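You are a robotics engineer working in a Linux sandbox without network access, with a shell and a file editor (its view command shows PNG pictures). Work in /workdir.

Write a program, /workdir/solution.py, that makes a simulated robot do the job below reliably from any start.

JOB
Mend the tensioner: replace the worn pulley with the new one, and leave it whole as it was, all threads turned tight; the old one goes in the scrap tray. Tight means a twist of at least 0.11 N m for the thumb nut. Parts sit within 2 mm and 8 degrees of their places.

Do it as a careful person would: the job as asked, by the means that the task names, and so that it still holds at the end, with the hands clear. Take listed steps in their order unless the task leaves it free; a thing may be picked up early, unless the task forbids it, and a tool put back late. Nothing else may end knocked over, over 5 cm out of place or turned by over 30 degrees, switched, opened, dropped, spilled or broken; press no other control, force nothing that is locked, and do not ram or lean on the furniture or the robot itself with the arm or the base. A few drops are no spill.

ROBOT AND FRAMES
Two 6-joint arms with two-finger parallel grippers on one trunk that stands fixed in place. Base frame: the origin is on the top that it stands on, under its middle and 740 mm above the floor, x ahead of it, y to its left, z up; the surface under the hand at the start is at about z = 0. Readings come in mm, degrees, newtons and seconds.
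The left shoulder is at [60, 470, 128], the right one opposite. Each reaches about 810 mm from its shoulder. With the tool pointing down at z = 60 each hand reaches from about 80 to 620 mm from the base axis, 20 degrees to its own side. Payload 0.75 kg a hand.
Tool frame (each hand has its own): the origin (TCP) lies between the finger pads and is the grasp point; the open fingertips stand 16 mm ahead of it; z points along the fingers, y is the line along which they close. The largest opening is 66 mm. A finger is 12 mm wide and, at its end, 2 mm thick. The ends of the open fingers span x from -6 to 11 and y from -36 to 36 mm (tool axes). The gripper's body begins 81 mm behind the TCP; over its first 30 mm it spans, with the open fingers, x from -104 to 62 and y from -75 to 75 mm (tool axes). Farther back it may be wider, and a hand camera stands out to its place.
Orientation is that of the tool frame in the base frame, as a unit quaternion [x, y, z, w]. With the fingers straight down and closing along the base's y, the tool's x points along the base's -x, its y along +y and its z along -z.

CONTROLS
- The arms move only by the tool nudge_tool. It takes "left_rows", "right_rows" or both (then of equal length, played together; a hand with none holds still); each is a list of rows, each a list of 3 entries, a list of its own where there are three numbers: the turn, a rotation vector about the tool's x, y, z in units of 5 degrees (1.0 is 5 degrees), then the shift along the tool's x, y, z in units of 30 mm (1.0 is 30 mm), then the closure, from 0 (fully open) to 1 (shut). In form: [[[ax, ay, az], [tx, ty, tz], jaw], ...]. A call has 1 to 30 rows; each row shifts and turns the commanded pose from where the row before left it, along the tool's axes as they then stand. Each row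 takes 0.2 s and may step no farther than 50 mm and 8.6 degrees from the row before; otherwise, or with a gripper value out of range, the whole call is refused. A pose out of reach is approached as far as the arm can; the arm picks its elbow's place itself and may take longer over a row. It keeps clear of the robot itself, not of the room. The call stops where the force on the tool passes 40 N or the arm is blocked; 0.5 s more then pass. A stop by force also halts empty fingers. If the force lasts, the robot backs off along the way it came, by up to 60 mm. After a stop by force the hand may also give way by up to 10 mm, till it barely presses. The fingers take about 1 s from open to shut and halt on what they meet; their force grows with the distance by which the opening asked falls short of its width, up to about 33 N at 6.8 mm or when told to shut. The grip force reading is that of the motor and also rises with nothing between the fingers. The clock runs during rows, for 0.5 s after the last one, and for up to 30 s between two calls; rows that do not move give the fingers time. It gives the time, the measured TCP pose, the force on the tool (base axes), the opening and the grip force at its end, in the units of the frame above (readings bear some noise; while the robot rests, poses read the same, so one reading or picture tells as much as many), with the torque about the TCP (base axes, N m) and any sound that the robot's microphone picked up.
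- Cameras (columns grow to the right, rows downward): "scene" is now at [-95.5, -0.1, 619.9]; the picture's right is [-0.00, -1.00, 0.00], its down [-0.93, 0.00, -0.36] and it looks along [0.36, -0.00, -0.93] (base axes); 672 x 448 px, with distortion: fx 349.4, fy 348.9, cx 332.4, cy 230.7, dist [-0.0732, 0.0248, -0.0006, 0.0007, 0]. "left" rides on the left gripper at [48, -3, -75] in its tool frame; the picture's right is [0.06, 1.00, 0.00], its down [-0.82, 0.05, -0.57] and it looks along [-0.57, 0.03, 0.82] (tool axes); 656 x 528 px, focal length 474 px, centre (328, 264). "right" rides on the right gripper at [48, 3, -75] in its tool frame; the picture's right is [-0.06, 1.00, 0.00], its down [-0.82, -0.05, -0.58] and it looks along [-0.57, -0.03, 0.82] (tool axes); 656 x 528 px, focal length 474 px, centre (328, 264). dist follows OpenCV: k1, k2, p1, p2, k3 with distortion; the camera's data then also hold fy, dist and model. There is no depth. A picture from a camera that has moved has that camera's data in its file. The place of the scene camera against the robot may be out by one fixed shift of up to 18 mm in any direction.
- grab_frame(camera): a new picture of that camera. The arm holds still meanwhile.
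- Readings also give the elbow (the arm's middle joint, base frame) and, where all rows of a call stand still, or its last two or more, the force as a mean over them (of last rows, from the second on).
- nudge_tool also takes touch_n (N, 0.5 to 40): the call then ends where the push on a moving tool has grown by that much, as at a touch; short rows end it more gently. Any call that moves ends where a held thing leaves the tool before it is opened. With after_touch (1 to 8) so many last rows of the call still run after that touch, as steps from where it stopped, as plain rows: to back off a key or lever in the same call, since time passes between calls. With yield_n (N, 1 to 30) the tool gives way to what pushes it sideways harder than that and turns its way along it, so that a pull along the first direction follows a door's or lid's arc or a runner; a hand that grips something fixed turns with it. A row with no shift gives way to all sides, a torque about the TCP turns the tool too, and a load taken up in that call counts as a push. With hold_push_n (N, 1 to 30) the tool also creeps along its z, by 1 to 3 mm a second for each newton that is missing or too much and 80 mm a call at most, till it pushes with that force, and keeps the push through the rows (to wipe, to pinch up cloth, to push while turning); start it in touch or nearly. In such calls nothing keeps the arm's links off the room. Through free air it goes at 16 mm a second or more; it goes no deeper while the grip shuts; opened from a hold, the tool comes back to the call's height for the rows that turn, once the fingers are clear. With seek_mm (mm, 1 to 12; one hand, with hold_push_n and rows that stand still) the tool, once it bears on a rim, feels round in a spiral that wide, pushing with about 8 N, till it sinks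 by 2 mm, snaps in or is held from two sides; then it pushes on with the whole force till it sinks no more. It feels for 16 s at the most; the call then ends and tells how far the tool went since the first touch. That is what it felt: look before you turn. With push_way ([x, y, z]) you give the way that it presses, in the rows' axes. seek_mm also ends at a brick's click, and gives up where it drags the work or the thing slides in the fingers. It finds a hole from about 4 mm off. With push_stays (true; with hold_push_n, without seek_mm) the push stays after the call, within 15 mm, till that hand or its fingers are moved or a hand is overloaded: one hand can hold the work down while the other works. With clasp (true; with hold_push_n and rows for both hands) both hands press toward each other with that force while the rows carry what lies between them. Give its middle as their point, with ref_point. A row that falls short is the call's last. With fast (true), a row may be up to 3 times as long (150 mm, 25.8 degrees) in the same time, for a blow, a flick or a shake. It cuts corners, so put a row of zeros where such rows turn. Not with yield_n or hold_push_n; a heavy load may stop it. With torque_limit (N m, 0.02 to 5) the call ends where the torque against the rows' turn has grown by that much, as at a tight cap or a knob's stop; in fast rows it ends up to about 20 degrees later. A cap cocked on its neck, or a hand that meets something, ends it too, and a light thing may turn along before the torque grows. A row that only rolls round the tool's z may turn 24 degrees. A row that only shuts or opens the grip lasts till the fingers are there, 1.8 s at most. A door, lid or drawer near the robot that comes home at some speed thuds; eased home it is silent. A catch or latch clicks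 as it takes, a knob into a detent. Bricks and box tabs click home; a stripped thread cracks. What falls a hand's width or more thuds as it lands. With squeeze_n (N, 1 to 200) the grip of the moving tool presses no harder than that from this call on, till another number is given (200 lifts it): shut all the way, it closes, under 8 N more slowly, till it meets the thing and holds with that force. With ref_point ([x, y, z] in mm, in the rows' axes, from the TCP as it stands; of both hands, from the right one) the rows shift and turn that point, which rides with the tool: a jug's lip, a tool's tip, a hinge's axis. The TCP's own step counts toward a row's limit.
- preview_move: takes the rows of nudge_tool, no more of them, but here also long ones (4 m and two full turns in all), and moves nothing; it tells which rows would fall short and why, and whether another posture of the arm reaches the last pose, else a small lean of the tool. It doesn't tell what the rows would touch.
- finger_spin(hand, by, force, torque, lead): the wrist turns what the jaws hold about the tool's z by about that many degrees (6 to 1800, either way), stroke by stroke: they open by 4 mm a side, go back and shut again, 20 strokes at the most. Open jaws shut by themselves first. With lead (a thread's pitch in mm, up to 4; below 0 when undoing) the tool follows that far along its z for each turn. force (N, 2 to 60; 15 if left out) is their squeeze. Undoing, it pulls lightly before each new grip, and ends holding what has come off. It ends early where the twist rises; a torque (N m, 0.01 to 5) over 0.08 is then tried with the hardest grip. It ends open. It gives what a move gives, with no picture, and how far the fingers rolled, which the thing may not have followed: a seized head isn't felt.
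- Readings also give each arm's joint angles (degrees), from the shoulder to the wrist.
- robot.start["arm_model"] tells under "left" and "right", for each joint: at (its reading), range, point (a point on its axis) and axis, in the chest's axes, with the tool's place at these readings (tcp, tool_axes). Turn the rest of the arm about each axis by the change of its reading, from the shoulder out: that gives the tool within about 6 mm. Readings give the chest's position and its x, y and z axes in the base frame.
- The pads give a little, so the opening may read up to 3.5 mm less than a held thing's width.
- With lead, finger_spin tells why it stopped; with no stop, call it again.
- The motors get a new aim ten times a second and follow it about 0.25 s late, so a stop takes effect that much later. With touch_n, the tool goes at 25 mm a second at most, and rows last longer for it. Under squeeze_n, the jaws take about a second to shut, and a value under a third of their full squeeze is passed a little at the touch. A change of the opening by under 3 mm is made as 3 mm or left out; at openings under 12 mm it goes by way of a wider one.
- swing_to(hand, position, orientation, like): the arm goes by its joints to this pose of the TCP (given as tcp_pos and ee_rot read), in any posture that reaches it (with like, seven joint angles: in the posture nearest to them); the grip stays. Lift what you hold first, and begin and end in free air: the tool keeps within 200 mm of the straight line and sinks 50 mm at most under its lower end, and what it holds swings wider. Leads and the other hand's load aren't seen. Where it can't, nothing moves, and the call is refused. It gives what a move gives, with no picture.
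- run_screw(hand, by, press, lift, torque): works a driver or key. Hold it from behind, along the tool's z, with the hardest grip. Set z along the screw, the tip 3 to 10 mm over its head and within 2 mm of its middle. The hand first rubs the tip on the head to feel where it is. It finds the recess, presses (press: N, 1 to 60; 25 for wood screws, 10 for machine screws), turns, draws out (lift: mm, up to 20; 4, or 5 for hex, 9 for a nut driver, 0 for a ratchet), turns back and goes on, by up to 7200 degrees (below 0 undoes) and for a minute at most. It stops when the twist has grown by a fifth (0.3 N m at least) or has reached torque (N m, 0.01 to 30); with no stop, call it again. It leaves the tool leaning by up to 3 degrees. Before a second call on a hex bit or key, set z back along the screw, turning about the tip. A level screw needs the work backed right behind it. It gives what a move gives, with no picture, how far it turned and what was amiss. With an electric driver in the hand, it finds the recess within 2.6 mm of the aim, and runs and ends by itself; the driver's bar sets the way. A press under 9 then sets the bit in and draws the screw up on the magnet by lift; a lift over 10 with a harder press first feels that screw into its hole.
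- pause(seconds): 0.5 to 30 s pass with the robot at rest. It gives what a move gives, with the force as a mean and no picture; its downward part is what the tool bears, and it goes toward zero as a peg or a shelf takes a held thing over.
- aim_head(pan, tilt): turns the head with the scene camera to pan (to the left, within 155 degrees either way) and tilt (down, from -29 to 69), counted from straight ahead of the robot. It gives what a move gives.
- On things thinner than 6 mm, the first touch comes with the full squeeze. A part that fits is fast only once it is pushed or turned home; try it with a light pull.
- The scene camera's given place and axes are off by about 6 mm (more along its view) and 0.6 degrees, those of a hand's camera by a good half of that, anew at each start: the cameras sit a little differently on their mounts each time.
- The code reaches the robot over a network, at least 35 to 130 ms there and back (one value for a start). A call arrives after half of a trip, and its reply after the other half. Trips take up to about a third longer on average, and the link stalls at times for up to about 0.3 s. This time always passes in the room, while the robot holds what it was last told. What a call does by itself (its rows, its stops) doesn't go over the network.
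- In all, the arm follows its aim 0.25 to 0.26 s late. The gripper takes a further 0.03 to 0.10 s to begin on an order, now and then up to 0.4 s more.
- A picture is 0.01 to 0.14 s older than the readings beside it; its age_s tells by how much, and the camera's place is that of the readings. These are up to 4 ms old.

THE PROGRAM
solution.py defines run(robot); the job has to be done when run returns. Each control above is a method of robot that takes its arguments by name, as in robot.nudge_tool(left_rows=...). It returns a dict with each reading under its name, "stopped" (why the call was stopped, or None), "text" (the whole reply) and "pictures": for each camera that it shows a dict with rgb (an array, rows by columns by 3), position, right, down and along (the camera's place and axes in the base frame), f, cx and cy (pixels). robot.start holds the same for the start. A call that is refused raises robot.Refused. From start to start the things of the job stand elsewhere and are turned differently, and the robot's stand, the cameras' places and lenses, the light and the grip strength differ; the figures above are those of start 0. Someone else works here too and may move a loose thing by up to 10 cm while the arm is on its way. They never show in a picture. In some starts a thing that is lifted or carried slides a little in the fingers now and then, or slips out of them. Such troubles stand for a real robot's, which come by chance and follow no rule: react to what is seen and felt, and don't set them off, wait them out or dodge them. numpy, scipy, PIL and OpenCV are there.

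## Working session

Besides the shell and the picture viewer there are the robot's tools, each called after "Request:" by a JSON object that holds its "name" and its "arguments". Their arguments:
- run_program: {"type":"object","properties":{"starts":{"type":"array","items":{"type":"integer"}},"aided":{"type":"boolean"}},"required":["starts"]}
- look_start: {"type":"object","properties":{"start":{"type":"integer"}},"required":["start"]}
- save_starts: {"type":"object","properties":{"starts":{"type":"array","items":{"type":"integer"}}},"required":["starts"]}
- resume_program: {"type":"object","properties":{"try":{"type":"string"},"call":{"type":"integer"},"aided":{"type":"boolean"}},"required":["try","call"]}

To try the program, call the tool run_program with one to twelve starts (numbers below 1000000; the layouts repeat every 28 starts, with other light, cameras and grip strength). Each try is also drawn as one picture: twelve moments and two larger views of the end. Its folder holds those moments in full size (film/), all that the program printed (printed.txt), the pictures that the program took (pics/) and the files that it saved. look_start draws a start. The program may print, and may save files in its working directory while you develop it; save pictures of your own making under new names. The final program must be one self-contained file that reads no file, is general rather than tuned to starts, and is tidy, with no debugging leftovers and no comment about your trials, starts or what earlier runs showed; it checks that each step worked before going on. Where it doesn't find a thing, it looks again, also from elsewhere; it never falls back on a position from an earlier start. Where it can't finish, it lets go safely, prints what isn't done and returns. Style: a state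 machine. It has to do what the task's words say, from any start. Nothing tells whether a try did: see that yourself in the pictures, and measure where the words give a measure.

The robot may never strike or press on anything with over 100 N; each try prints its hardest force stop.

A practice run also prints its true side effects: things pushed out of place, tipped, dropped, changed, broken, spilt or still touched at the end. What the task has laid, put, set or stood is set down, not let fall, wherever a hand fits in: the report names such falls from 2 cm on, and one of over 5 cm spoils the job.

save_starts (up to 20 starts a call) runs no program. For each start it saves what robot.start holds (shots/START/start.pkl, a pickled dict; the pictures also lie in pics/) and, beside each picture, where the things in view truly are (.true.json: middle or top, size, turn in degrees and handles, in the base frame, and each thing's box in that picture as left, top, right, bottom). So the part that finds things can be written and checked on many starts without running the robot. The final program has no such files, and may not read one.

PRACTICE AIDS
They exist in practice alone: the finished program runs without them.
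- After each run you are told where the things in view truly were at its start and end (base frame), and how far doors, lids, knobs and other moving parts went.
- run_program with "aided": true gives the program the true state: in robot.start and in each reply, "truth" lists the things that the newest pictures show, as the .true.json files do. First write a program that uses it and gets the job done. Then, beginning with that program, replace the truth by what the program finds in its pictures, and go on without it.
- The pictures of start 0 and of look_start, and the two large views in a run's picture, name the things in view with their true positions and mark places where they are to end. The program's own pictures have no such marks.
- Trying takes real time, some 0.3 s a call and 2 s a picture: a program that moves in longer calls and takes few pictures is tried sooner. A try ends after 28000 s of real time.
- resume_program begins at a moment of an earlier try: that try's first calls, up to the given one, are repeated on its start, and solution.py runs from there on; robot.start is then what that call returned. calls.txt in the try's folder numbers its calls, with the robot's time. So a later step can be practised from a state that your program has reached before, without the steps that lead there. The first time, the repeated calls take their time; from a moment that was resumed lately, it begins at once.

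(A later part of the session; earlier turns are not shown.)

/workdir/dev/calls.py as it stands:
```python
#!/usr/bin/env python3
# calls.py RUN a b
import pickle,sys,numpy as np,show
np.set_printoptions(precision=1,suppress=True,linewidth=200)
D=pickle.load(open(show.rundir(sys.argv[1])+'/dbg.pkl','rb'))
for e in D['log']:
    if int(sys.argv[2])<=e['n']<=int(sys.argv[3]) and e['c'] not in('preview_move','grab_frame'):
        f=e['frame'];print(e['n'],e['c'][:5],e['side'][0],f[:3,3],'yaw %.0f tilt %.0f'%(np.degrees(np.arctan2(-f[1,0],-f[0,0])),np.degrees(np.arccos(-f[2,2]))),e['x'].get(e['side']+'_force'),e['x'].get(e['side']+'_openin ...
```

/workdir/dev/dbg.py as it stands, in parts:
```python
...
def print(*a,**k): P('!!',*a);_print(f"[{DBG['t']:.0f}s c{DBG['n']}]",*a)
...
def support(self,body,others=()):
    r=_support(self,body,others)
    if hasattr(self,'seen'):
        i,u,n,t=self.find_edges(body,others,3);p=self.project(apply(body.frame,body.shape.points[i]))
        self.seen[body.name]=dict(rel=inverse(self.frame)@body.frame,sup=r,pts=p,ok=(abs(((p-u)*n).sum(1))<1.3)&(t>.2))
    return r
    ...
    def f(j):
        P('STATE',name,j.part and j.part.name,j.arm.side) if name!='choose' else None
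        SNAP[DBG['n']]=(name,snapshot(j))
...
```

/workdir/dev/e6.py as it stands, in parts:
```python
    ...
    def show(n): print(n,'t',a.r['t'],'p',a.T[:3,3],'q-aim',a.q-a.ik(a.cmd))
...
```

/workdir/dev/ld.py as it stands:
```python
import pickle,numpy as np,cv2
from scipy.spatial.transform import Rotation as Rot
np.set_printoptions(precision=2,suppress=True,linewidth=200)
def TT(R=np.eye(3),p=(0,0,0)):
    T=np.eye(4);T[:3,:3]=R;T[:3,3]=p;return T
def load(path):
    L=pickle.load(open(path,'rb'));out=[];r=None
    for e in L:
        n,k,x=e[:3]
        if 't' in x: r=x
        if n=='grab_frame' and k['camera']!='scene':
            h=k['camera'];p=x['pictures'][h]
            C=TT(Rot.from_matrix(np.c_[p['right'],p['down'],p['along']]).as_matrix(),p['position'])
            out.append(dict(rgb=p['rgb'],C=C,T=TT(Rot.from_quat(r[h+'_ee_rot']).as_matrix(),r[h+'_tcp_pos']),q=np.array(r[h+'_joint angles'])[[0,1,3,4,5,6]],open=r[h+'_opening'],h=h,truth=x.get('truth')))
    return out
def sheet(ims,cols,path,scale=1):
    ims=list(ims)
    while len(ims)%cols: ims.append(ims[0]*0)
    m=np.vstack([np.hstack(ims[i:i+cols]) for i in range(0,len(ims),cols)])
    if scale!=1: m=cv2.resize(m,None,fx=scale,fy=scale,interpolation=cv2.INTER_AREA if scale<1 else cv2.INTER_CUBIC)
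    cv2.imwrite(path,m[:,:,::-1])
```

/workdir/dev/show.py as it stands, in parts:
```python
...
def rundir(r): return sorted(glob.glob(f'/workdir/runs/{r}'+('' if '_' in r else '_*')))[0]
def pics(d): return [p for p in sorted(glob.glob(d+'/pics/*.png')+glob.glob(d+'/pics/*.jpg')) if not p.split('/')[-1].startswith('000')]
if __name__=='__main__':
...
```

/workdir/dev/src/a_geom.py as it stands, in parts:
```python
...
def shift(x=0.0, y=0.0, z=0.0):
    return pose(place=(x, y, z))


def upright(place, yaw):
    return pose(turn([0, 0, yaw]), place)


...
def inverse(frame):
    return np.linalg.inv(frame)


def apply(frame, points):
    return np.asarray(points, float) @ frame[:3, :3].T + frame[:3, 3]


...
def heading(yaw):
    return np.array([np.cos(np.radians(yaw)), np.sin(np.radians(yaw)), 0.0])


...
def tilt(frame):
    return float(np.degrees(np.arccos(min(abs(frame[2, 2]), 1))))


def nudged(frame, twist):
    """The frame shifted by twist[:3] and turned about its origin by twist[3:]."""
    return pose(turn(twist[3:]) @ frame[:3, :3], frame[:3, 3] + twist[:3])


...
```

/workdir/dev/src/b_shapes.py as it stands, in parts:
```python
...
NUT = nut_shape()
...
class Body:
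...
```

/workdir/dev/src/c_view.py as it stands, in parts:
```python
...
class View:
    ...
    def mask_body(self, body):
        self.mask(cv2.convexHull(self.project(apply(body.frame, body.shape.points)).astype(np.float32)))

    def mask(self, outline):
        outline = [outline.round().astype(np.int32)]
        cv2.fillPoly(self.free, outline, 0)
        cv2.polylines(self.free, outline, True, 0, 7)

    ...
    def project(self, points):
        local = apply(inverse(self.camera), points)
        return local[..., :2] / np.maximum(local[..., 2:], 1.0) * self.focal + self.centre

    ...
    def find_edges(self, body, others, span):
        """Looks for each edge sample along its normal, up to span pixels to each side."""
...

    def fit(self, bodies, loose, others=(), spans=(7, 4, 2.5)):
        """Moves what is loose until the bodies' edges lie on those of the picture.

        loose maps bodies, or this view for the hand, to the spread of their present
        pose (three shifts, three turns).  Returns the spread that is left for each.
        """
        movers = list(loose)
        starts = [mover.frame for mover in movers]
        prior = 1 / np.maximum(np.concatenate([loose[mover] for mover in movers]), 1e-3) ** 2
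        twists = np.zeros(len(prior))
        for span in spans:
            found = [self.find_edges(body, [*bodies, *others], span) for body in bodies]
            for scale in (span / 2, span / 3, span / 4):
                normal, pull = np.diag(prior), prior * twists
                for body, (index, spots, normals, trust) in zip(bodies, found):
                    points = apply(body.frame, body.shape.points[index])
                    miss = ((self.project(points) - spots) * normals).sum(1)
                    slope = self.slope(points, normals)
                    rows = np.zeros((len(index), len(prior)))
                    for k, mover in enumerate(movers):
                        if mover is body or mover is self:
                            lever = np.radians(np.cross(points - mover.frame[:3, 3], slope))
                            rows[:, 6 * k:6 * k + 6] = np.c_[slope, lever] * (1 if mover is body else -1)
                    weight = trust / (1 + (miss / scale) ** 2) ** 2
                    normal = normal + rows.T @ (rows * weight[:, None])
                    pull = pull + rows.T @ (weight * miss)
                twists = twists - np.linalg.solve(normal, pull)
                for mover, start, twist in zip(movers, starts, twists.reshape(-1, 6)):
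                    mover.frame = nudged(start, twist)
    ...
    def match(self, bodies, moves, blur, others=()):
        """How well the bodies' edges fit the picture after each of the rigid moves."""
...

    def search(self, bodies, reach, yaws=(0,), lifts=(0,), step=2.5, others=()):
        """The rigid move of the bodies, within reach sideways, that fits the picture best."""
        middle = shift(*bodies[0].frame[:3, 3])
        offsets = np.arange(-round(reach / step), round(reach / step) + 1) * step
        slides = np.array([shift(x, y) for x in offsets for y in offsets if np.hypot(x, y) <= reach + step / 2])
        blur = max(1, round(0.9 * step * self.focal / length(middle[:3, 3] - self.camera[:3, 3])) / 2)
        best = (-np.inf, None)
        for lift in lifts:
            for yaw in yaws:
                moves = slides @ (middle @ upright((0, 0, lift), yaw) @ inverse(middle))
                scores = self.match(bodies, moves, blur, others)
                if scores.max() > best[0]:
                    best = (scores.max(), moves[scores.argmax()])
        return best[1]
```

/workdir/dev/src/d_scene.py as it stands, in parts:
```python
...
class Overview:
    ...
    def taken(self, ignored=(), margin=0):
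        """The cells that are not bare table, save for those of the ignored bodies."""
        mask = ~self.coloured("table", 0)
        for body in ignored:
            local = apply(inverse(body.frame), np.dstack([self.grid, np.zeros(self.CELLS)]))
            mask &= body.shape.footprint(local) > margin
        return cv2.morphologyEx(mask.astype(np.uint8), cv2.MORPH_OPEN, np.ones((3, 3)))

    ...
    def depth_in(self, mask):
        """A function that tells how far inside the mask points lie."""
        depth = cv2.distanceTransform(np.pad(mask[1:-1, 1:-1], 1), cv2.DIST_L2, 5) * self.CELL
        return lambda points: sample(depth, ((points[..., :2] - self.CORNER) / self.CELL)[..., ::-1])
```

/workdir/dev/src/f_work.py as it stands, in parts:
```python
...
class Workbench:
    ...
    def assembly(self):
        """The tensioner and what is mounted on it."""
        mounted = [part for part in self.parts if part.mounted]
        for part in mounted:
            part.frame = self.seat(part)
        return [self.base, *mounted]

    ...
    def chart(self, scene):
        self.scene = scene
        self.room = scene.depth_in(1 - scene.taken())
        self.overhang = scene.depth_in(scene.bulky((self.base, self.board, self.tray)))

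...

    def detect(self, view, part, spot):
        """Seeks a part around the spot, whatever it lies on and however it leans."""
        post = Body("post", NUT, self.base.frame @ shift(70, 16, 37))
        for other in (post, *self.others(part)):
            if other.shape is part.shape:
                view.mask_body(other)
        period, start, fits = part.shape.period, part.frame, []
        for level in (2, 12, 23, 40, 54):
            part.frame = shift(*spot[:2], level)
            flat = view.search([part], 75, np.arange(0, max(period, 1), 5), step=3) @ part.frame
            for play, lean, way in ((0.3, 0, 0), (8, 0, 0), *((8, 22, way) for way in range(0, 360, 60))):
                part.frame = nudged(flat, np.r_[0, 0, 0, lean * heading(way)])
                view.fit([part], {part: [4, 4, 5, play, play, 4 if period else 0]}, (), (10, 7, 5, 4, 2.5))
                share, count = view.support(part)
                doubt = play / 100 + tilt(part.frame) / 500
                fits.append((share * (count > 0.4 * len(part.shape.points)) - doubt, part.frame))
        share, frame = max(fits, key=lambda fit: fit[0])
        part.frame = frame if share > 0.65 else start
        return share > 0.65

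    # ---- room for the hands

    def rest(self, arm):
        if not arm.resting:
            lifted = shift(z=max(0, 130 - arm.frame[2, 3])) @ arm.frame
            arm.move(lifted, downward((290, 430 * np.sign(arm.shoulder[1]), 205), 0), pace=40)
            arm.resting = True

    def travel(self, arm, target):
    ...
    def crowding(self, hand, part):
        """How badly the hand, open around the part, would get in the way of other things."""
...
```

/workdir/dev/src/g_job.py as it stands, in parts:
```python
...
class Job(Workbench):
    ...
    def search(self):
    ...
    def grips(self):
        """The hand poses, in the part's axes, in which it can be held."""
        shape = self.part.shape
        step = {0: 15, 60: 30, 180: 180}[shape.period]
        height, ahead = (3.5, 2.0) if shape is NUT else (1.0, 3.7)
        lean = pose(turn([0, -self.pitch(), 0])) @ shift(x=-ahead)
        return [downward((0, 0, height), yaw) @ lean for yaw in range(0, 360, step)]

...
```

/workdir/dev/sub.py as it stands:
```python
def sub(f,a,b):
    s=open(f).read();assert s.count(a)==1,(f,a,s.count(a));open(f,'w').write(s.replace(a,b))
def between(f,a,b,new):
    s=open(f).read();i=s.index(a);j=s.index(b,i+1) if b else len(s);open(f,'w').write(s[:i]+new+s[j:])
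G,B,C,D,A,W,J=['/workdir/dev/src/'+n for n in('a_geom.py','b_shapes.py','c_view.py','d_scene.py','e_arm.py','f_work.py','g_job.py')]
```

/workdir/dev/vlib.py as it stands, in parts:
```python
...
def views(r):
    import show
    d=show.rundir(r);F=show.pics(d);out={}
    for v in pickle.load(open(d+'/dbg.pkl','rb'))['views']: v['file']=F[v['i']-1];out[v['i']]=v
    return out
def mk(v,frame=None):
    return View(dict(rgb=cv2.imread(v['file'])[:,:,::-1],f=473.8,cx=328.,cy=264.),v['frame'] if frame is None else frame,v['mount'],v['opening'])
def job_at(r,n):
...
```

View /tmp/a.png

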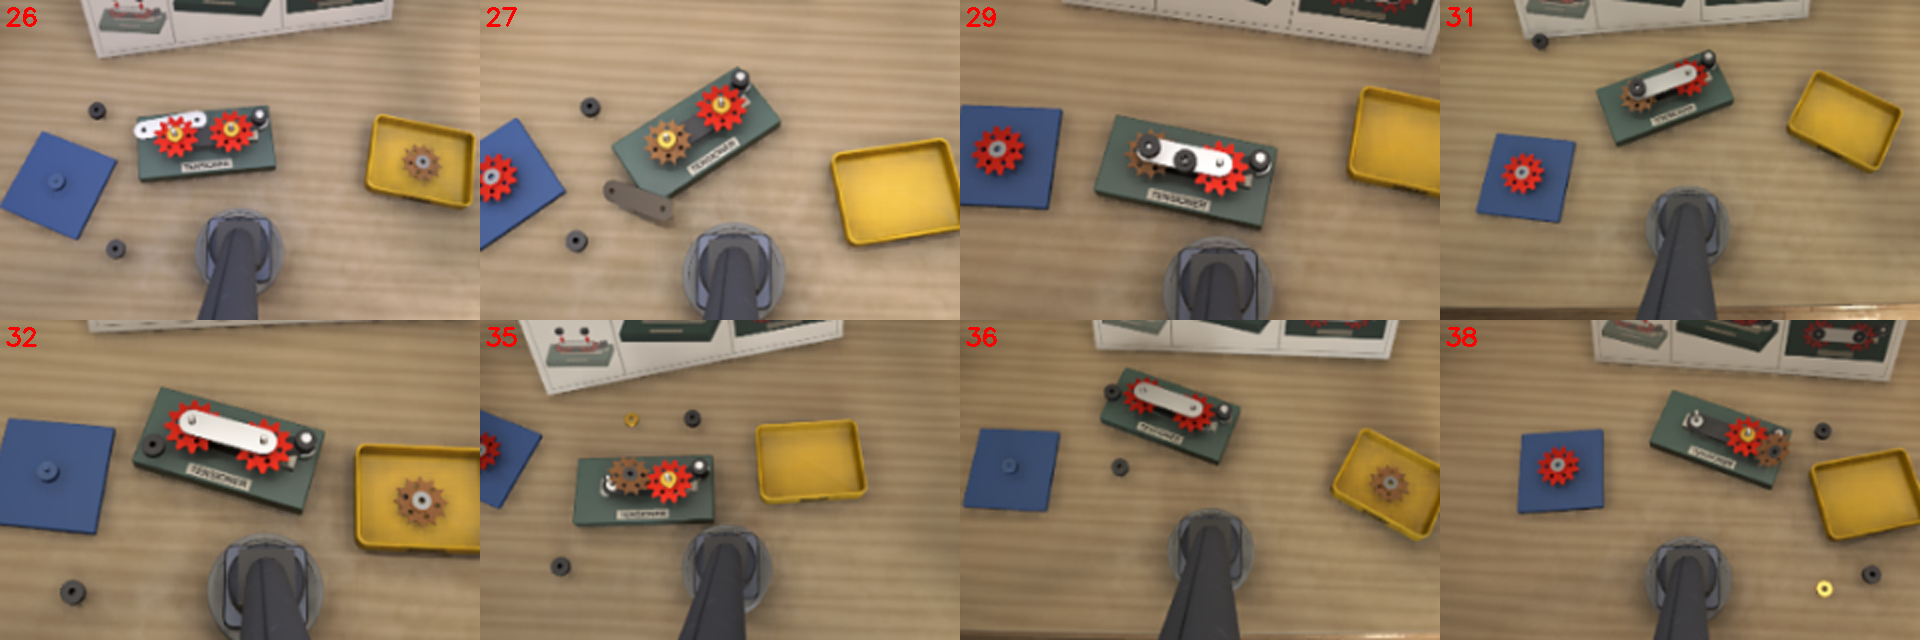

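```bash
cd /workdir/dev; for r in 29 31 32 35 36 38; do echo == $r; grep detect ../runs/025_start$r/log.txt | awk '{k=$5$6; if(k!=l){n=0}; l=k; if(n++<5) print}' | sed 's/  */ /g' | cut -c1-130 | tail -5; done; cat multi.py
```

```text
== 29
[156s c95 p20] detect second thumb nut [106.48 -4.46 85.14] True [107.03 10.05 4.03] 0 [ 0.68 80. ]
[163s c98 p21] detect second thumb nut [107.03 10.05 4.03] True [103.38 26.73 52.3 ] 0 [ 0.75 80. ]
[180s c107 p23] detect second thumb nut [ 98.86 -21.59 0. ] False [103.38 26.73 52.3 ] 0 [ 0.53 62. ]
[187s c110 p24] detect second thumb nut [ 98.86 -21.59 0. ] False [103.38 26.73 52.3 ] 0 [ 0.6 80. ]
[194s c115 p25] detect second thumb nut [119.66 76.23 0. ] False [103.38 26.73 52.3 ] 0 [ 0.28 80. ]
== 31
[158s c96 p20] detect second thumb nut [212.19 192.71 30.37] True [281.62 228.93 19.57] 18 [ 0.84 74. ]
[165s c99 p21] detect second thumb nut [281.62 228.93 19.57] True [296.92 223.57 1.77] 36 [ 0.89 80. ]
[179s c108 p23] detect second thumb nut [183.39 84.84 0. ] False [296.92 223.57 1.77] 36 [0. 0.]
[186s c111 p24] detect second thumb nut [183.39 84.84 0. ] False [296.92 223.57 1.77] 36 [ 0.36 80. ]
[194s c116 p25] detect second thumb nut [ 90.32 219.07 0. ] True [ 91.57 211.13 -5.49] 13 [ 0.86 80. ]
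== 32
[658s c464 p103] detect first thumb nut [152.83 66.19 82.36] False [152.83 66.19 82.36] 0 [ 0.09 80. ]
[665s c467 p104] detect first thumb nut [152.83 66.19 82.36] True [ 95.56 117.25 11.14] 18 [ 0.84 80. ]
[680s c476 p106] detect first thumb nut [169.7 73.29 0. ] False [ 95.56 117.25 11.14] 18 [0. 0.]
[687s c479 p107] detect first thumb nut [169.7 73.29 0. ] False [ 95.56 117.25 11.14] 18 [ 0.41 80. ]
[695s c484 p108] detect first thumb nut [ 98.51 129.54] True [ 97.62 128.59 -2.98] 8 [ 0.91 80. ]
== 35
[390s c259 p50] detect worn pulley [110.02 64.06 88.66] False [110.02 64.06 88.66] 0 [ 0.06 284. ]
[399s c262 p51] detect worn pulley [110.02 64.06 88.66] False [110.02 64.06 88.66] 0 [ 0.06 283. ]
[418s c271 p53] detect worn pulley [99.14 59.9 0. ] False [110.02 64.06 88.66] 0 [ 0.05 285. ]
[428s c274 p54] detect worn pulley [99.14 59.9 0. ] False [110.02 64.06 88.66] 0 [ 0.04 283. ]
[440s c279 p55] detect worn pulley [ 96.32 159.86 0. ] False [110.02 64.06 88.66] 0 [ 0.03 277. ]
== 36
[301s c182 p35] detect first thumb nut [242.24 207.23 20.95] True [242.67 206.26 1.06] 0 [ 1. 80.]
[308s c185 p36] detect first thumb nut [242.67 206.26 1.06] True [242.22 204.86 3.29] 0 [ 1. 80.]
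[574s c402 p88] detect first thumb nut [215.63 96.84 82. ] False [215.63 96.84 82. ] 0 [ 0.16 80. ]
[581s c405 p89] detect first thumb nut [215.63 96.84 82. ] True [228.02 136.72 18.9 ] 0 [ 0.99 80. ]
[595s c414 p91] detect first thumb nut [220.68 105.01 0. ] False [228.02 136.72 18.9 ] 0 [ 0.25 80. ]
== 38
[399s c251 p50] detect worn pulley [ 116.37 -159.66 89.48] False [ 116.37 -159.66 89.48] 0 [ 0.07 283. ]
[409s c254 p51] detect worn pulley [ 116.37 -159.66 89.48] False [ 116.37 -159.66 89.48] 0 [ 0.04 283. ]
[432s c264 p53] detect worn pulley [ 94.97 -216. 0. ] False [ 116.37 -159.66 89.48] 0 [ 0.12 278. ]
[443s c267 p54] detect worn pulley [ 94.97 -216. 0. ] False [ 116.37 -159.66 89.48] 0 [ 0.03 238. ]
[455s c272 p55] detect worn pulley [153.82 -81.45 0. ] False [ 116.37 -159.66 89.48] 0 [0. 0.]
#!/usr/bin/env python3
# multi.py RUNNO start:pic,... body [cols] [half] [scale] [raw]: crops round a body
import sys,pickle,cv2,numpy as np,show
from ld import sheet
a=sys.argv;ims=[];h=int(a[5]) if len(a)>5 else 60;s=float(a[6]) if len(a)>6 else 2
for t in a[2].split(','):
    st,i=t.split(':');i=int(i);d=show.rundir(f'{a[1]}_start{st}')
    v=[v for v in pickle.load(open(d+'/dbg.pkl','rb'))['views'] if v['i']==i][0]
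    b=[b for k,b in v['seen'].items() if k.startswith(a[3])][0];c=b['pts'].mean(0).round().astype(int)-h
    im=cv2.copyMakeBorder(cv2.imread(show.pics(d)[i-1])[:,:,::-1],300,300,300,300,0)[c[1]+300:c[1]+300+2*h,c[0]+300:c[0]+300+2*h]
    im=cv2.resize((255*(im/255)**.75).astype(np.uint8),None,fx=s,fy=s,interpolation=cv2.INTER_CUBIC)
    if len(a)<=7:
        for x,o in zip(b['pts'],b['ok']): cv2.circle(im,tuple((((x-c+.5)*s-.5)*16).round().astype(int).tolist()),14,(0,255,0) if o else (255,0,255),-1,cv2.LINE_AA,4)
    ims.append(cv2.putText(im,t,(4,im.shape[0]-6),0,.5,(255,255,0),1))
sheet(ims,min(int(a[4]) if len(a)>4 else 6,len(ims)),'/tmp/a.png')
```

```bash
cd /workdir/dev; cat > /tmp/t.py <<'E'
import sys;sys.path.insert(0,'/workdir/dev')
from vlib import *
import show
ims=[]
for r,i in ((29,20),(29,21),(31,20),(32,103),(35,50),(35,51),(36,88),(38,50)):
    im=cv2.imread(show.pics(show.rundir(f'025_start{r}'))[i-1]);im=(255*(im/255)**.75).astype(np.uint8)
    ims.append(cv2.putText(cv2.resize(im,None,fx=.65,fy=.65,interpolation=cv2.INTER_AREA),f'{r}:{i}',(5,25),0,.8,(0,0,255),2))
cv2.imwrite('/tmp/a.png',np.vstack([np.hstack(ims[:4]),np.hstack(ims[4:])]))
E
python3 /tmp/t.py
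```

```text
(no output)
```

View /tmp/a.png

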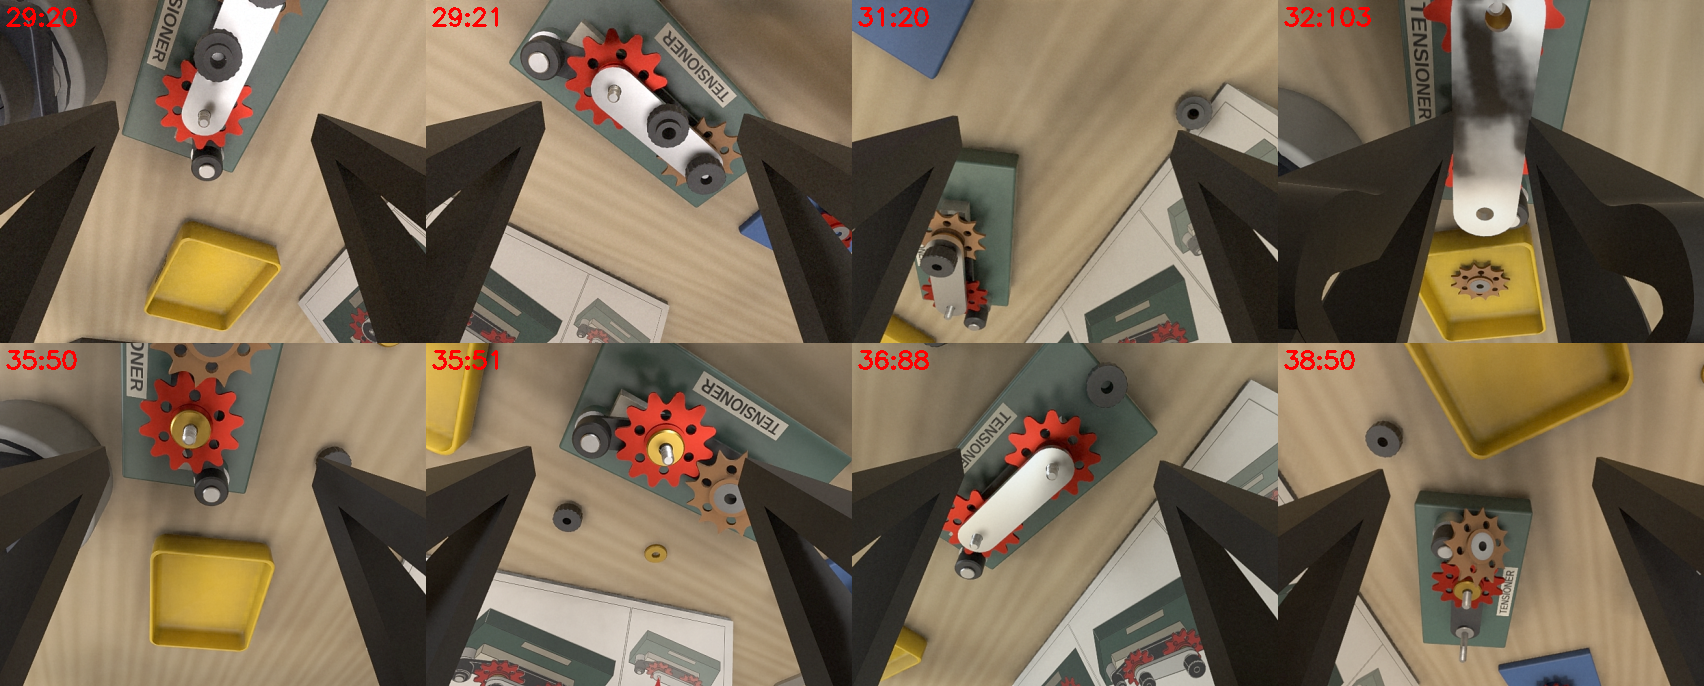

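```bash
cd /workdir/dev; cat > /tmp/e.py <<'E'
import sys;sys.path.insert(0,'/workdir/dev')
from sub import *
sub(C,'''spans=(7, 4, 2.5)):
        """Moves what is loose until the bodies' edges lie on those of the picture.

        loose maps bodies, or this view for the hand, to the spread of their present
''','''spans=(7, 4, 2.5), also=()):
        """Moves what is loose until the bodies' edges lie on those of this picture, and also of other views.

        loose maps bodies, or views for the hand, to the spread of their present
''')
sub(C,'''            found = [self.find_edges(body, [*bodies, *others], span) for body in bodies]
''','''            found = [(view, body, *view.find_edges(body, [*bodies, *others], span))
                     for view in (self, *also) for body in bodies]
''')
sub(C,'''                for body, (index, spots, normals, trust) in zip(bodies, found):
                    points = apply(body.frame, body.shape.points[index])
                    miss = ((self.project(points) - spots) * normals).sum(1)
                    slope = self.slope(points, normals)
''','''                for view, body, index, spots, normals, trust in found:
                    points = apply(body.frame, body.shape.points[index])
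                    miss = ((view.project(points) - spots) * normals).sum(1)
                    slope = view.slope(points, normals)
''')
sub(C,'''mover is body or mover is self:''','''mover is body or mover is view:''')
sub(C,'''step=2.5, others=()):
        """The rigid move of the bodies, within reach sideways, that fits the picture best."""''','''step=2.5, others=(), also=()):
        """The rigid move of the bodies, within reach sideways, that best fits this picture, and also other views."""''')
sub(C,'''scores = self.match(bodies, moves, blur, others)''','''scores = sum(view.match(bodies, moves, blur, others) for view in (self, *also))''')
sub(D,'''cv2.distanceTransform(np.pad(mask[1:-1, 1:-1], 1), cv2.DIST_L2, 5)''','''cv2.distanceTransform(mask, cv2.DIST_L2, 5)''')
sub(W,'''scene.depth_in(1 - scene.taken())''','''scene.depth_in(np.pad(1 - scene.taken()[1:-1, 1:-1], 1))''')
between(W,'    def detect(','    # ---- room for','''    def detect(self, view, second, part, spot):
        """Seeks a part around the spot in two views at once, whatever it lies on and however it leans."""
        post = Body("post", NUT, self.base.frame @ shift(70, 16, 37))
        others = [other for other in self.others(part) if other is not self.board]
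        for other in (post, *others):
            if other.shape is part.shape:
                view.mask_body(other)
                second.mask_body(other)
        period, start, fits = part.shape.period, part.frame, []
        yaws = range(0, {0: 1, 60: 30, 180: 180}[period], 6)
        for level in (5, 20, 35, 50):
            part.frame = shift(*spot[:2], level)
            flat = view.search([part], 75, yaws, (-5, 0, 5), 3, also=[second]) @ part.frame
            for play, lean, way in ((0.3, 0, 0), (8, 0, 0), *((8, 25, way) for way in range(0, 360, 45))):
                for yaw in (0, 10, 20, 30, 40, 50) if period == 60 else (0,):
                    part.frame, hand = nudged(flat @ upright((0, 0, 0), yaw), np.r_[0, 0, 0, lean * heading(way)]), second.frame
                    loose = {part: [4, 4, 5, play, play, 4 if period else 0], second: [0.7, 0.7, 0.3, 0, 0, 0.2]}
                    view.fit([part], loose, (), (12, 8, 5, 4, 2.5), [second])
                    shares, counts = np.transpose([view.support(part, others), second.support(part, others)])
                    doubt = play / 100 + tilt(part.frame) / 500
                    fits.append((shares.mean() * (counts.min() > 0.3 * len(part.shape.points)) - doubt, part.frame))
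                    second.frame = hand
        share, frame = max(fits, key=lambda fit: fit[0])
        self.best = share, frame
        part.frame = frame if share > 0.6 else start
        return share > 0.6

''')
E
python3 /tmp/e.py
python3 - <<'E'
from sub import *
sub('/workdir/dev/show.py',"sorted(glob.glob(d+'/pics/*.png')+glob.glob(d+'/pics/*.jpg'))","sorted(glob.glob(d+'/pics/*.png')+glob.glob(d+'/pics/*.jpg'),key=lambda p:int(p.split('/')[-1].split('_')[0]))")
E
cat > evd.py <<'E'
# offline evaluation of the two-view detector on the search pictures of a run
import sys;sys.path.insert(0,'/workdir/dev')
from vlib import *
import re,time,show
TN={'first thumb nut':'thumb nut','second thumb nut':'thumb nut','side plate':'cage side plate','new pulley':'pulley'}
for st in sys.argv[2:]:
    r=f'{sys.argv[1]}_start{st}';V=views(r);L=[]
    for l in open(show.rundir(r)+'/log.txt'):
        m=re.search(r' c(\d+) p(\d+)\]\s+detect ([a-z ]+) \[([^\]]+)\]',l)
        if m: L.append((int(m[1]),int(m[2]),m[3],np.array(m[4].split(),float)))
    n=0
    for a,b in zip(L,L[1:]):
        if b[1]!=a[1]+1 or b[0]-a[0]>4: continue
        n+=1
        if n>7: break
        j=job_at(r,a[0]);part=[p for p in j.parts if p.name==a[2]][0];part.mounted=False
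        t=time.time();ok=j.detect(mk(V[a[1]]),mk(V[b[1]]),part,a[3]);s,f=j.best
        tr=V[b[1]]['truth'];base=[x for x in tr if x['name']=='tensioner arm'];e=''
        if base:
            F=upright((*base[0]['centre'][:2],0),base[0]['yaw'])@inverse(j.base.frame)@f@shift(z=part.shape.height/2)
            c=[F[:3,3]-x['centre'] for x in tr if x['name']==TN.get(a[2],a[2])]
            e=min(c,key=length).round() if c else '-'
        print(st,a[1],a[2][:9],a[3][:2].round(),ok,f'{s:.2f}',f[:3,3].round(),f'tilt {tilt(f):.0f} err',e,f'{time.time()-t:.0f}s',flush=True)
E
(python3 evd.py 025 27 29 31 32 34 > /tmp/o1 2>&1 &  python3 evd.py 025 35 36 38 37 30 > /tmp/o2 2>&1; wait); cat /tmp/o1 /tmp/o2
```

```text
27 40 side plat [ 72. 116.] True 0.82 [ 74. 101.  17.] tilt 34 err [-1.  0. -1.] 40s
27 43 side plat [119.  82.] False 0.42 [143.  37.  53.] tilt 0 err [ 69. -65.  35.] 33s
27 45 side plat [ 94. 265.] False 0.24 [124. 247.  19.] tilt 0 err [ 50. 146.   1.] 36s
27 47 side plat [176.   0.] False 0.35 [168.   6.  43.] tilt 0 err [ 94. -95.  25.] 36s
27 49 side plat [330. 226.] False 0.42 [310. 226.   6.] tilt 0 err [236. 125. -12.] 38s
27 56 side plat [  81. -180.] False 0.40 [  74. -127.   25.] tilt 0 err [   1. -228.    7.] 41s
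27 58 side plat [  99. -255.] False 0.41 [  90. -227.   26.] tilt 0 err [  16. -329.    8.] 42s
29 20 second th [106.  -4.] True 0.69 [103.  26.  53.] tilt 0 err [-0. -1. -5.] 2s
29 23 second th [ 99. -22.] False 0.41 [91. 21. 52.] tilt 0 err [-12.  -7.  -6.] 2s
29 25 second th [120.  76.] True 0.63 [103.  26.  53.] tilt 0 err [ 0. -1. -4.] 2s
29 32 second th [ 136. -208.] False 0.32 [ 119. -147.   13.] tilt 0 err [  19. -174.  -45.] 2s
29 34 second th [128. 217.] False 0.41 [119. 236.  15.] tilt 0 err [ -1. 175. -43.] 2s
29 36 second th [ 195. -229.] False 0.26 [ 190. -164.   16.] tilt 22 err [  91. -188.  -42.] 2s
29 38 second th [ 248. -469.] False 0.32 [ 260. -457.   -1.] tilt 0 err [ 165. -482.  -58.] 2s
31 20 second th [212. 193.] False 0.52 [283. 225.  12.] tilt 0 err [-8.  1.  7.] 2s
31 23 second th [183.  85.] False 0.31 [182.  28.  47.] tilt 0 err [ -9. -43. -11.] 2s
31 25 second th [ 90. 219.] False 0.36 [ 69. 231.   9.] tilt 0 err [-117.  163.  -49.] 2s
31 27 second th [221.  -8.] False 0.24 [227. -10.  50.] tilt 15 err [ 36. -83.  -7.] 2s
31 34 second th [ 166. -204.] False 0.40 [ 154. -139.   12.] tilt 0 err [ -40. -208.  -46.] 2s
31 36 second th [ 221. -237.] False 0.33 [ 189. -265.   56.] tilt 0 err [  -8. -335.   -1.] 2s
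31 38 second th [ 96. 220.] False 0.25 [ 81. 190.  26.] tilt 0 err [-107.  122.  -31.] 2s
32 71 bearing c [178.  92.] True 1.00 [202. 147.  -1.] tilt 0 err [-1.  0. -1.] 1s
32 74 bearing c [170.  73.] False -0.00 [165.  58.  44.] tilt 0 err [18. 66. -5.] 1s
32 76 bearing c [203. 148.] True 1.00 [202. 147.  -0.] tilt 0 err [-1. -0. -0.] 2s
32 103 first thu [153.  66.] False 0.37 [137.  28.  30.] tilt 0 err [ 40. -99.  29.] 2s
32 106 first thu [170.  73.] False 0.35 [139.  39.  48.] tilt 0 err [ 42. -87.  48.] 2s
32 108 first thu [ 99. 130.] True 0.79 [ 98. 127.  -5.] tilt 0 err [-1.  0. -5.] 2s
32 124 first thu [165.  58.] True 0.96 [151.  97.  23.] tilt 0 err [-1.  1.  1.] 2s
34 20 second th [100. 121.] True 1.00 [ 99. 121.  -1.] tilt 0 err [ 0.  1. -1.] 2s
34 109 second th [105. 118.] True 1.00 [ 97. 124.  -1.] tilt 0 err [ 0.  1. -1.] 2s
35 50 worn pull [110.  64.] False 0.49 [99. 77. 45.] tilt 0 err [ -3. -44.  -9.] 16s
35 53 worn pull [99. 60.] False 0.53 [99. 77. 46.] tilt 0 err [ -3. -44.  -8.] 13s
35 55 worn pull [ 96. 160.] False 0.36 [98. 84. 50.] tilt 0 err [ -4. -36.  -4.] 12s
35 62 worn pull [137. -96.] False 0.13 [ 92. -43.  16.] tilt 0 err [ -11. -164.  -38.] 12s
35 64 worn pull [199. -97.] False 0.08 [165. -43.  30.] tilt 0 err [  62. -165.  -24.] 12s
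35 66 worn pull [147. 323.] False 0.02 [144. 310.  46.] tilt 23 err [ 46. 189.  -9.] 12s
35 68 worn pull [147. 321.] False 0.01 [146. 312.  41.] tilt 22 err [ 47. 190. -13.] 13s
36 35 first thu [242. 207.] True 1.00 [243. 206.  -0.] tilt 0 err [-1. -0. -1.] 2s
36 88 first thu [216.  97.] True 0.95 [227. 135.  22.] tilt 0 err [-0. -0. -0.] 2s
36 91 first thu [221. 105.] True 0.92 [227. 135.  22.] tilt 0 err [-0. -0. -1.] 2s
36 93 first thu [184.  12.] False 0.26 [221.  66.  48.] tilt 0 err [ -6. -69.  26.] 2s
36 95 first thu [128. 261.] False 0.26 [170. 301.   9.] tilt 58 err [-52. 165. -16.] 2s
36 97 first thu [ 103. -225.] False 0.35 [  98. -163.   14.] tilt 0 err [ -31. -285.   13.] 2s
36 99 first thu [ 159. -258.] False 0.36 [ 118. -231.   35.] tilt 0 err [ -10. -353.   34.] 2s
38 50 worn pull [ 116. -160.] False 0.21 [144. -91.  26.] tilt 0 err [  2.   7. -14.] 13s
38 53 worn pull [  95. -216.] False 0.09 [  44. -175.   12.] tilt 0 err [-98. -77. -28.] 13s
38 55 worn pull [154. -81.] False 0.49 [161. -69.  45.] tilt 0 err [19. 29.  5.] 14s
38 57 worn pull [ 142. -284.] False 0.08 [ 148. -282.   22.] tilt 0 err [   5. -184.  -18.] 13s
38 59 worn pull [ 112. -290.] False 0.08 [  64. -235.   59.] tilt 0 err [ -78. -136.   19.] 15s
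38 61 worn pull [  85. -295.] False 0.08 [  48. -228.   50.] tilt 0 err [ -94. -130.   10.] 13s
38 63 worn pull [189.  12.] False 0.13 [180. -13.  33.] tilt 0 err [39. 84. -7.] 12s
37 40 side plat [  2. 178.] True 1.00 [ 30. 148.   0.] tilt 0 err [-1. -1.  0.] 41s
37 87 first thu [198. 125.] False 0.53 [225. 191.   6.] tilt 6 err [-3. -3.  6.] 2s
37 90 first thu [230. 199.] True 1.00 [227. 196.   0.] tilt 0 err [-1.  1. -0.] 2s
37 116 second th [165.  33.] True 1.00 [209.  51.  -0.] tilt 0 err [ 1. -1. -1.] 2s
30 40 side plat [-13. 207.] True 1.00 [ 16. 182.   2.] tilt 0 err [-0. -1.  2.] 38s
30 71 bearing c [117.  95.] False 0.47 [129.  75.  49.] tilt 20 err [-40.  55.   0.] 1s
30 74 bearing c [121.  88.] False 0.48 [129.  75.  50.] tilt 21 err [-40.  56.   1.] 1s
30 76 bearing c [ 88. 142.] True 0.99 [ 87. 140.  -1.] tilt 0 err [-1. -1. -1.] 1s
```

```bash
cd /workdir/dev; for r in 020_start12 020_start25; do grep -B9 -m1 "left the tool" ../runs/$r/log.txt | sed 's/  */ /g' | cut -c1-260; echo; done;  grep -B12 -A3 "c206 .*STATE set_aside" ../runs/024_start11/log.txt | sed 's/  */ /g' | cut -c1-260
```

```text
[393s c240 p51] sight [ 0.19 0.04 0.24 -0.02 0.02 -0.09] tensio:0.98/323 good p:1.00/185 worn p:0.84/260 other :0.48/63
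[393s c240 p51] STATE take_off worn pulley right
[396s c243 p52] sight [-0.02 -0.02 -0.31 0.04 0.18 -0.06] tensio:0.95/134 worn p:0.86/265
[396s c243 p52] gauge worn pulley True rise -0.32 yaw -0.5 [ 0.86 265. ]
[399s c245 p53] sight [ 0.11 0.3 -0.14 0.06 0.07 -0.11] tensio:0.97/137 good p:1.00/13 worn p:0.67/255
[399s c245 p53] gauge worn pulley True rise -0.24 yaw -0.8 [ 0.66 255. ]
[399s c245 p53] trim [-0.99 -0.23 -2.68 -0.15 -0.07 -0.53]
[402s c248 p53] jaws (0,) 53.4 [1.8 8. 0.4]
[404s c250 p54] sight [-0.38 -0.09 -0.11 -0.06 0.07 -0.02] worn p:0.13/269 tensio:0.97/121 good p:1.00/15 held [ 0.15 -0.22 5.31 0.29 -0.27 0.51] grip [ 3.14 -0.03 1.06] 8.1 F [-0.2 -0.8 -5.3]
[407s c251 p54] nudge_tool right {} {'stopped': 'stopped in row 8 (right hand): the held thing left the tool; the commanded pose is now the measured one', 'stopped in row 8 (right hand)': 'the held thing left the tool; the commanded pose is now the measured on

[285s c182 p36] STATE take_off side plate right
[290s c185 p37] sight [ 0.11 -0.09 -0.1 -0.08 -0.07 0.12] tensio:0.98/222 good p:1.00/52 worn p:0.93/131 side p:0.99/108
[290s c185 p37] gauge side plate True rise 0.05 yaw -0.0 [ 0.99 108. ]
[292s c187 p38] sight [-0.1 0.19 -0.04 0.07 -0.12 0.06] tensio:0.98/207 good p:0.98/55 worn p:0.84/110 side p:0.99/117
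[292s c187 p38] gauge side plate True rise -0.02 yaw -0.0 [ 0.99 117. ]
[292s c187 p38] trim [-0.64 0.49 -2.26 0.18 0.31 -0.05]
[295s c190 p38] jaws (0,) 22.8 [0.3 3.1 0.4]
[297s c192 p39] sight [-0.16 0.07 -0.06 0.12 -0.04 0.02] side p:0.88/130 tensio:0.97/193 good p:0.98/52 worn p:0.97/30 held [-0.08 -0.51 5.06 -0.61 0.11 0.01] grip [ 2.56 -0.03 1.49] 0.4 F [-0.5 0.1 -5.5]
[299s c193 p39] STATE set_aside side plate right
[301s c195 p39] nudge_tool right {} {'stopped': 'stopped in row 7 (right hand): the held thing left the tool; the commanded pose is now the measured one', 'stopped in row 7 (right hand)': 'the held thing left the tool; the commanded pose is now the measured on

[301s c180 p39] STATE set_aside first thumb nut left
[314s c190 p40] touch True 7.3->3.5 [ 1.8 6.3 12.6]
[316s c192 p40] jaws (37.5,) 37.4 [ 0.4 0.7 -2.4]
[318s c194 p41] locate first thumb nut [-13.13 222.29 -0.01] [-1.3 0.24 -0.01 0.09 -0.03 -0. ] first :1.00/80
[319s c195 p41] STATE take_off side plate left
[324s c198 p42] sight [-0.03 0.3 -0. -0.03 0.04 -0.06] tensio:0.94/232 good p:1.00/132 worn p:0.90/31 side p:0.96/102
[324s c198 p42] gauge side plate True rise 0.32 yaw -0.1 [ 0.95 102. ]
[326s c200 p43] sight [-0.13 -0.15 0.01 0.01 0.1 0.01] tensio:0.91/204 good p:0.99/122 worn p:0.78/37 side p:0.95/104
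[326s c200 p43] gauge side plate True rise 0.10 yaw -0.1 [ 0.95 104. ]
[327s c201 p43] touch False 55.5->48.8 [-1.6 9.3 -0.6]
[329s c203 p43] jaws (0,) 22.7 [-2.1 5.8 -1.2]
[331s c205 p44] sight [-0.09 0.13 -0.15 0.04 -0.16 -0.13] side p:0.86/98 tensio:0.89/185 good p:1.00/31 worn p:0.83/36 held [ 0. 0.18 5.72 -0.04 -0.99 -0.04] grip [ 3.25 0.08 -3.95] 1.6 F [-0.3 -0.8 -4.7]
[333s c206 p44] STATE set_aside side plate left
[346s c216 p45] touch True 4.5->1.0 [-2.4 2.6 7.3]
[348s c218 p45] jaws (40,) 39.2 [-0.9 -2.2 -1.7]
[350s c220 p46] locate side plate [211.44 318.52 0.18] [ 0. -0.29 0.18 0.16 0.11 0.06] side p:1.00/113
```

```bash
cd /workdir/dev; python3 calls.py 020_start25 188 197; ls ../runs/020_start25/film | tail -2; python3 - <<'E'
import cv2,glob
f=sorted(glob.glob('/workdir/runs/020_start25/film/*.png'))[-1]
cv2.imwrite('/tmp/a.png',cv2.resize(cv2.imread(f)[120:320,200:480],None,fx=2,fy=2))
E
```

```text
188 nudge r [152.9 -76.5  54.4] yaw 129 tilt 1 [-1.8, -3.6, 1.6] 40.7 lead [-0.1 -0.2 -0.   0.5 -0.6  0.5]
189 nudge r [152.3 -76.4  54.4] yaw 130 tilt 0 [-0.1, 1.3, -0.5] 40.7 lead [-0.  -1.2  0.1 -0.2 -0.5  0.8]
190 nudge r [153.  -76.5  54.5] yaw 130 tilt 1 [0.3, 3.1, 0.4] 22.8 lead [-0.1 -1.2  0.1  0.1 -0.4  0.7]
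191 nudge r [152.7 -77.3  59.6] yaw 130 tilt 1 [-0.5, 0.1, -5.5] 22.8 lead [-0.  -2.5 -0.3  0.  -0.4  0.5]
193 nudge r [152.5 -77.3  76.1] yaw 130 tilt 0 [0.1, -0.1, -5.5] 22.8 lead [-0.1 -2.3 -0.5  0.2 -0.1  0.5]
195 nudge r [  92.6 -131.8   87.3] yaw 114 tilt 1 [0.7, 1.6, 1.3] 0.0 lead [ 11.6  -2.   17.2   0.3 -15.7  28.5]
196 swing r [  92.6 -131.8   87.3] yaw 114 tilt 1 [0.7, -4.1, -1.9] 0.0 lead [ 0.  -0.9 -0.3  0.  -0.1  0. ]
10_269s.png
11_302s.png
```

View /tmp/a.png

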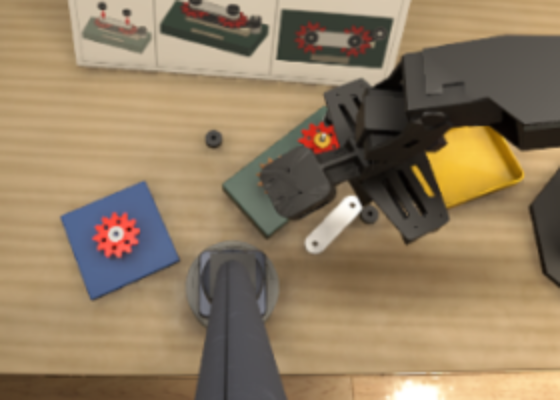

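```bash
cd /workdir/dev; cat > /tmp/t.py <<'E'
import sys;sys.path.insert(0,'/workdir/dev')
from vlib import *
import glob,collections
R=collections.defaultdict(list)
for f in sorted(glob.glob('/workdir/runs/02[45]*/')):
    r=f.split('/')[-2];D=pickle.load(open(f+'dbg.pkl','rb'))
    for k,(name,s) in D['snap'].items():
        if name in('pick_up','take_off'):
            j=job_at(r,k);j.assembly();c=min(j.crowding(j.part.frame@g,j.part) for g in j.grips())
            R[name,j.part.name].append((round(float(c),1),r[4:]))
for k,v in R.items(): print(k,np.median([x[0] for x in v]),sorted(v)[-3:])
E
python3 /tmp/t.py
```

```text
('take_off', 'second thumb nut') 0.0 [(0.3, 'start35'), (0.5, 'start1'), (0.7, 'start29')]
('take_off', 'first thumb nut') 0.0 [(0.0, 'start6'), (0.0, 'start9'), (0.1, 'start2')]
('take_off', 'side plate') 0.0 [(0.8, 'start1'), (0.8, 'start9'), (0.9, 'start37')]
('take_off', 'bearing cover') 0.0 [(0.0, 'start6'), (0.0, 'start9'), (0.1, 'start2')]
('take_off', 'worn pulley') 0.0 [(0.0, 'start9'), (0.2, 'start2'), (0.2, 'start37')]
('pick_up', 'new pulley') 0.0 [(0.0, 'start4'), (0.0, 'start6'), (0.0, 'start9')]
('pick_up', 'bearing cover') 0.0 [(0.0, 'start6'), (0.0, 'start9'), (7.6, 'start28')]
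('pick_up', 'side plate') 0.0 [(55.8, 'start26'), (55.9, 'start26'), (57.9, 'start26')]
('pick_up', 'first thumb nut') 0.0 [(0.0, 'start9'), (0.1, 'start10'), (1.4, 'start32')]
('pick_up', 'second thumb nut') 0.0 [(0.0, 'start6'), (0.0, 'start9'), (2.8, 'start2')]
```

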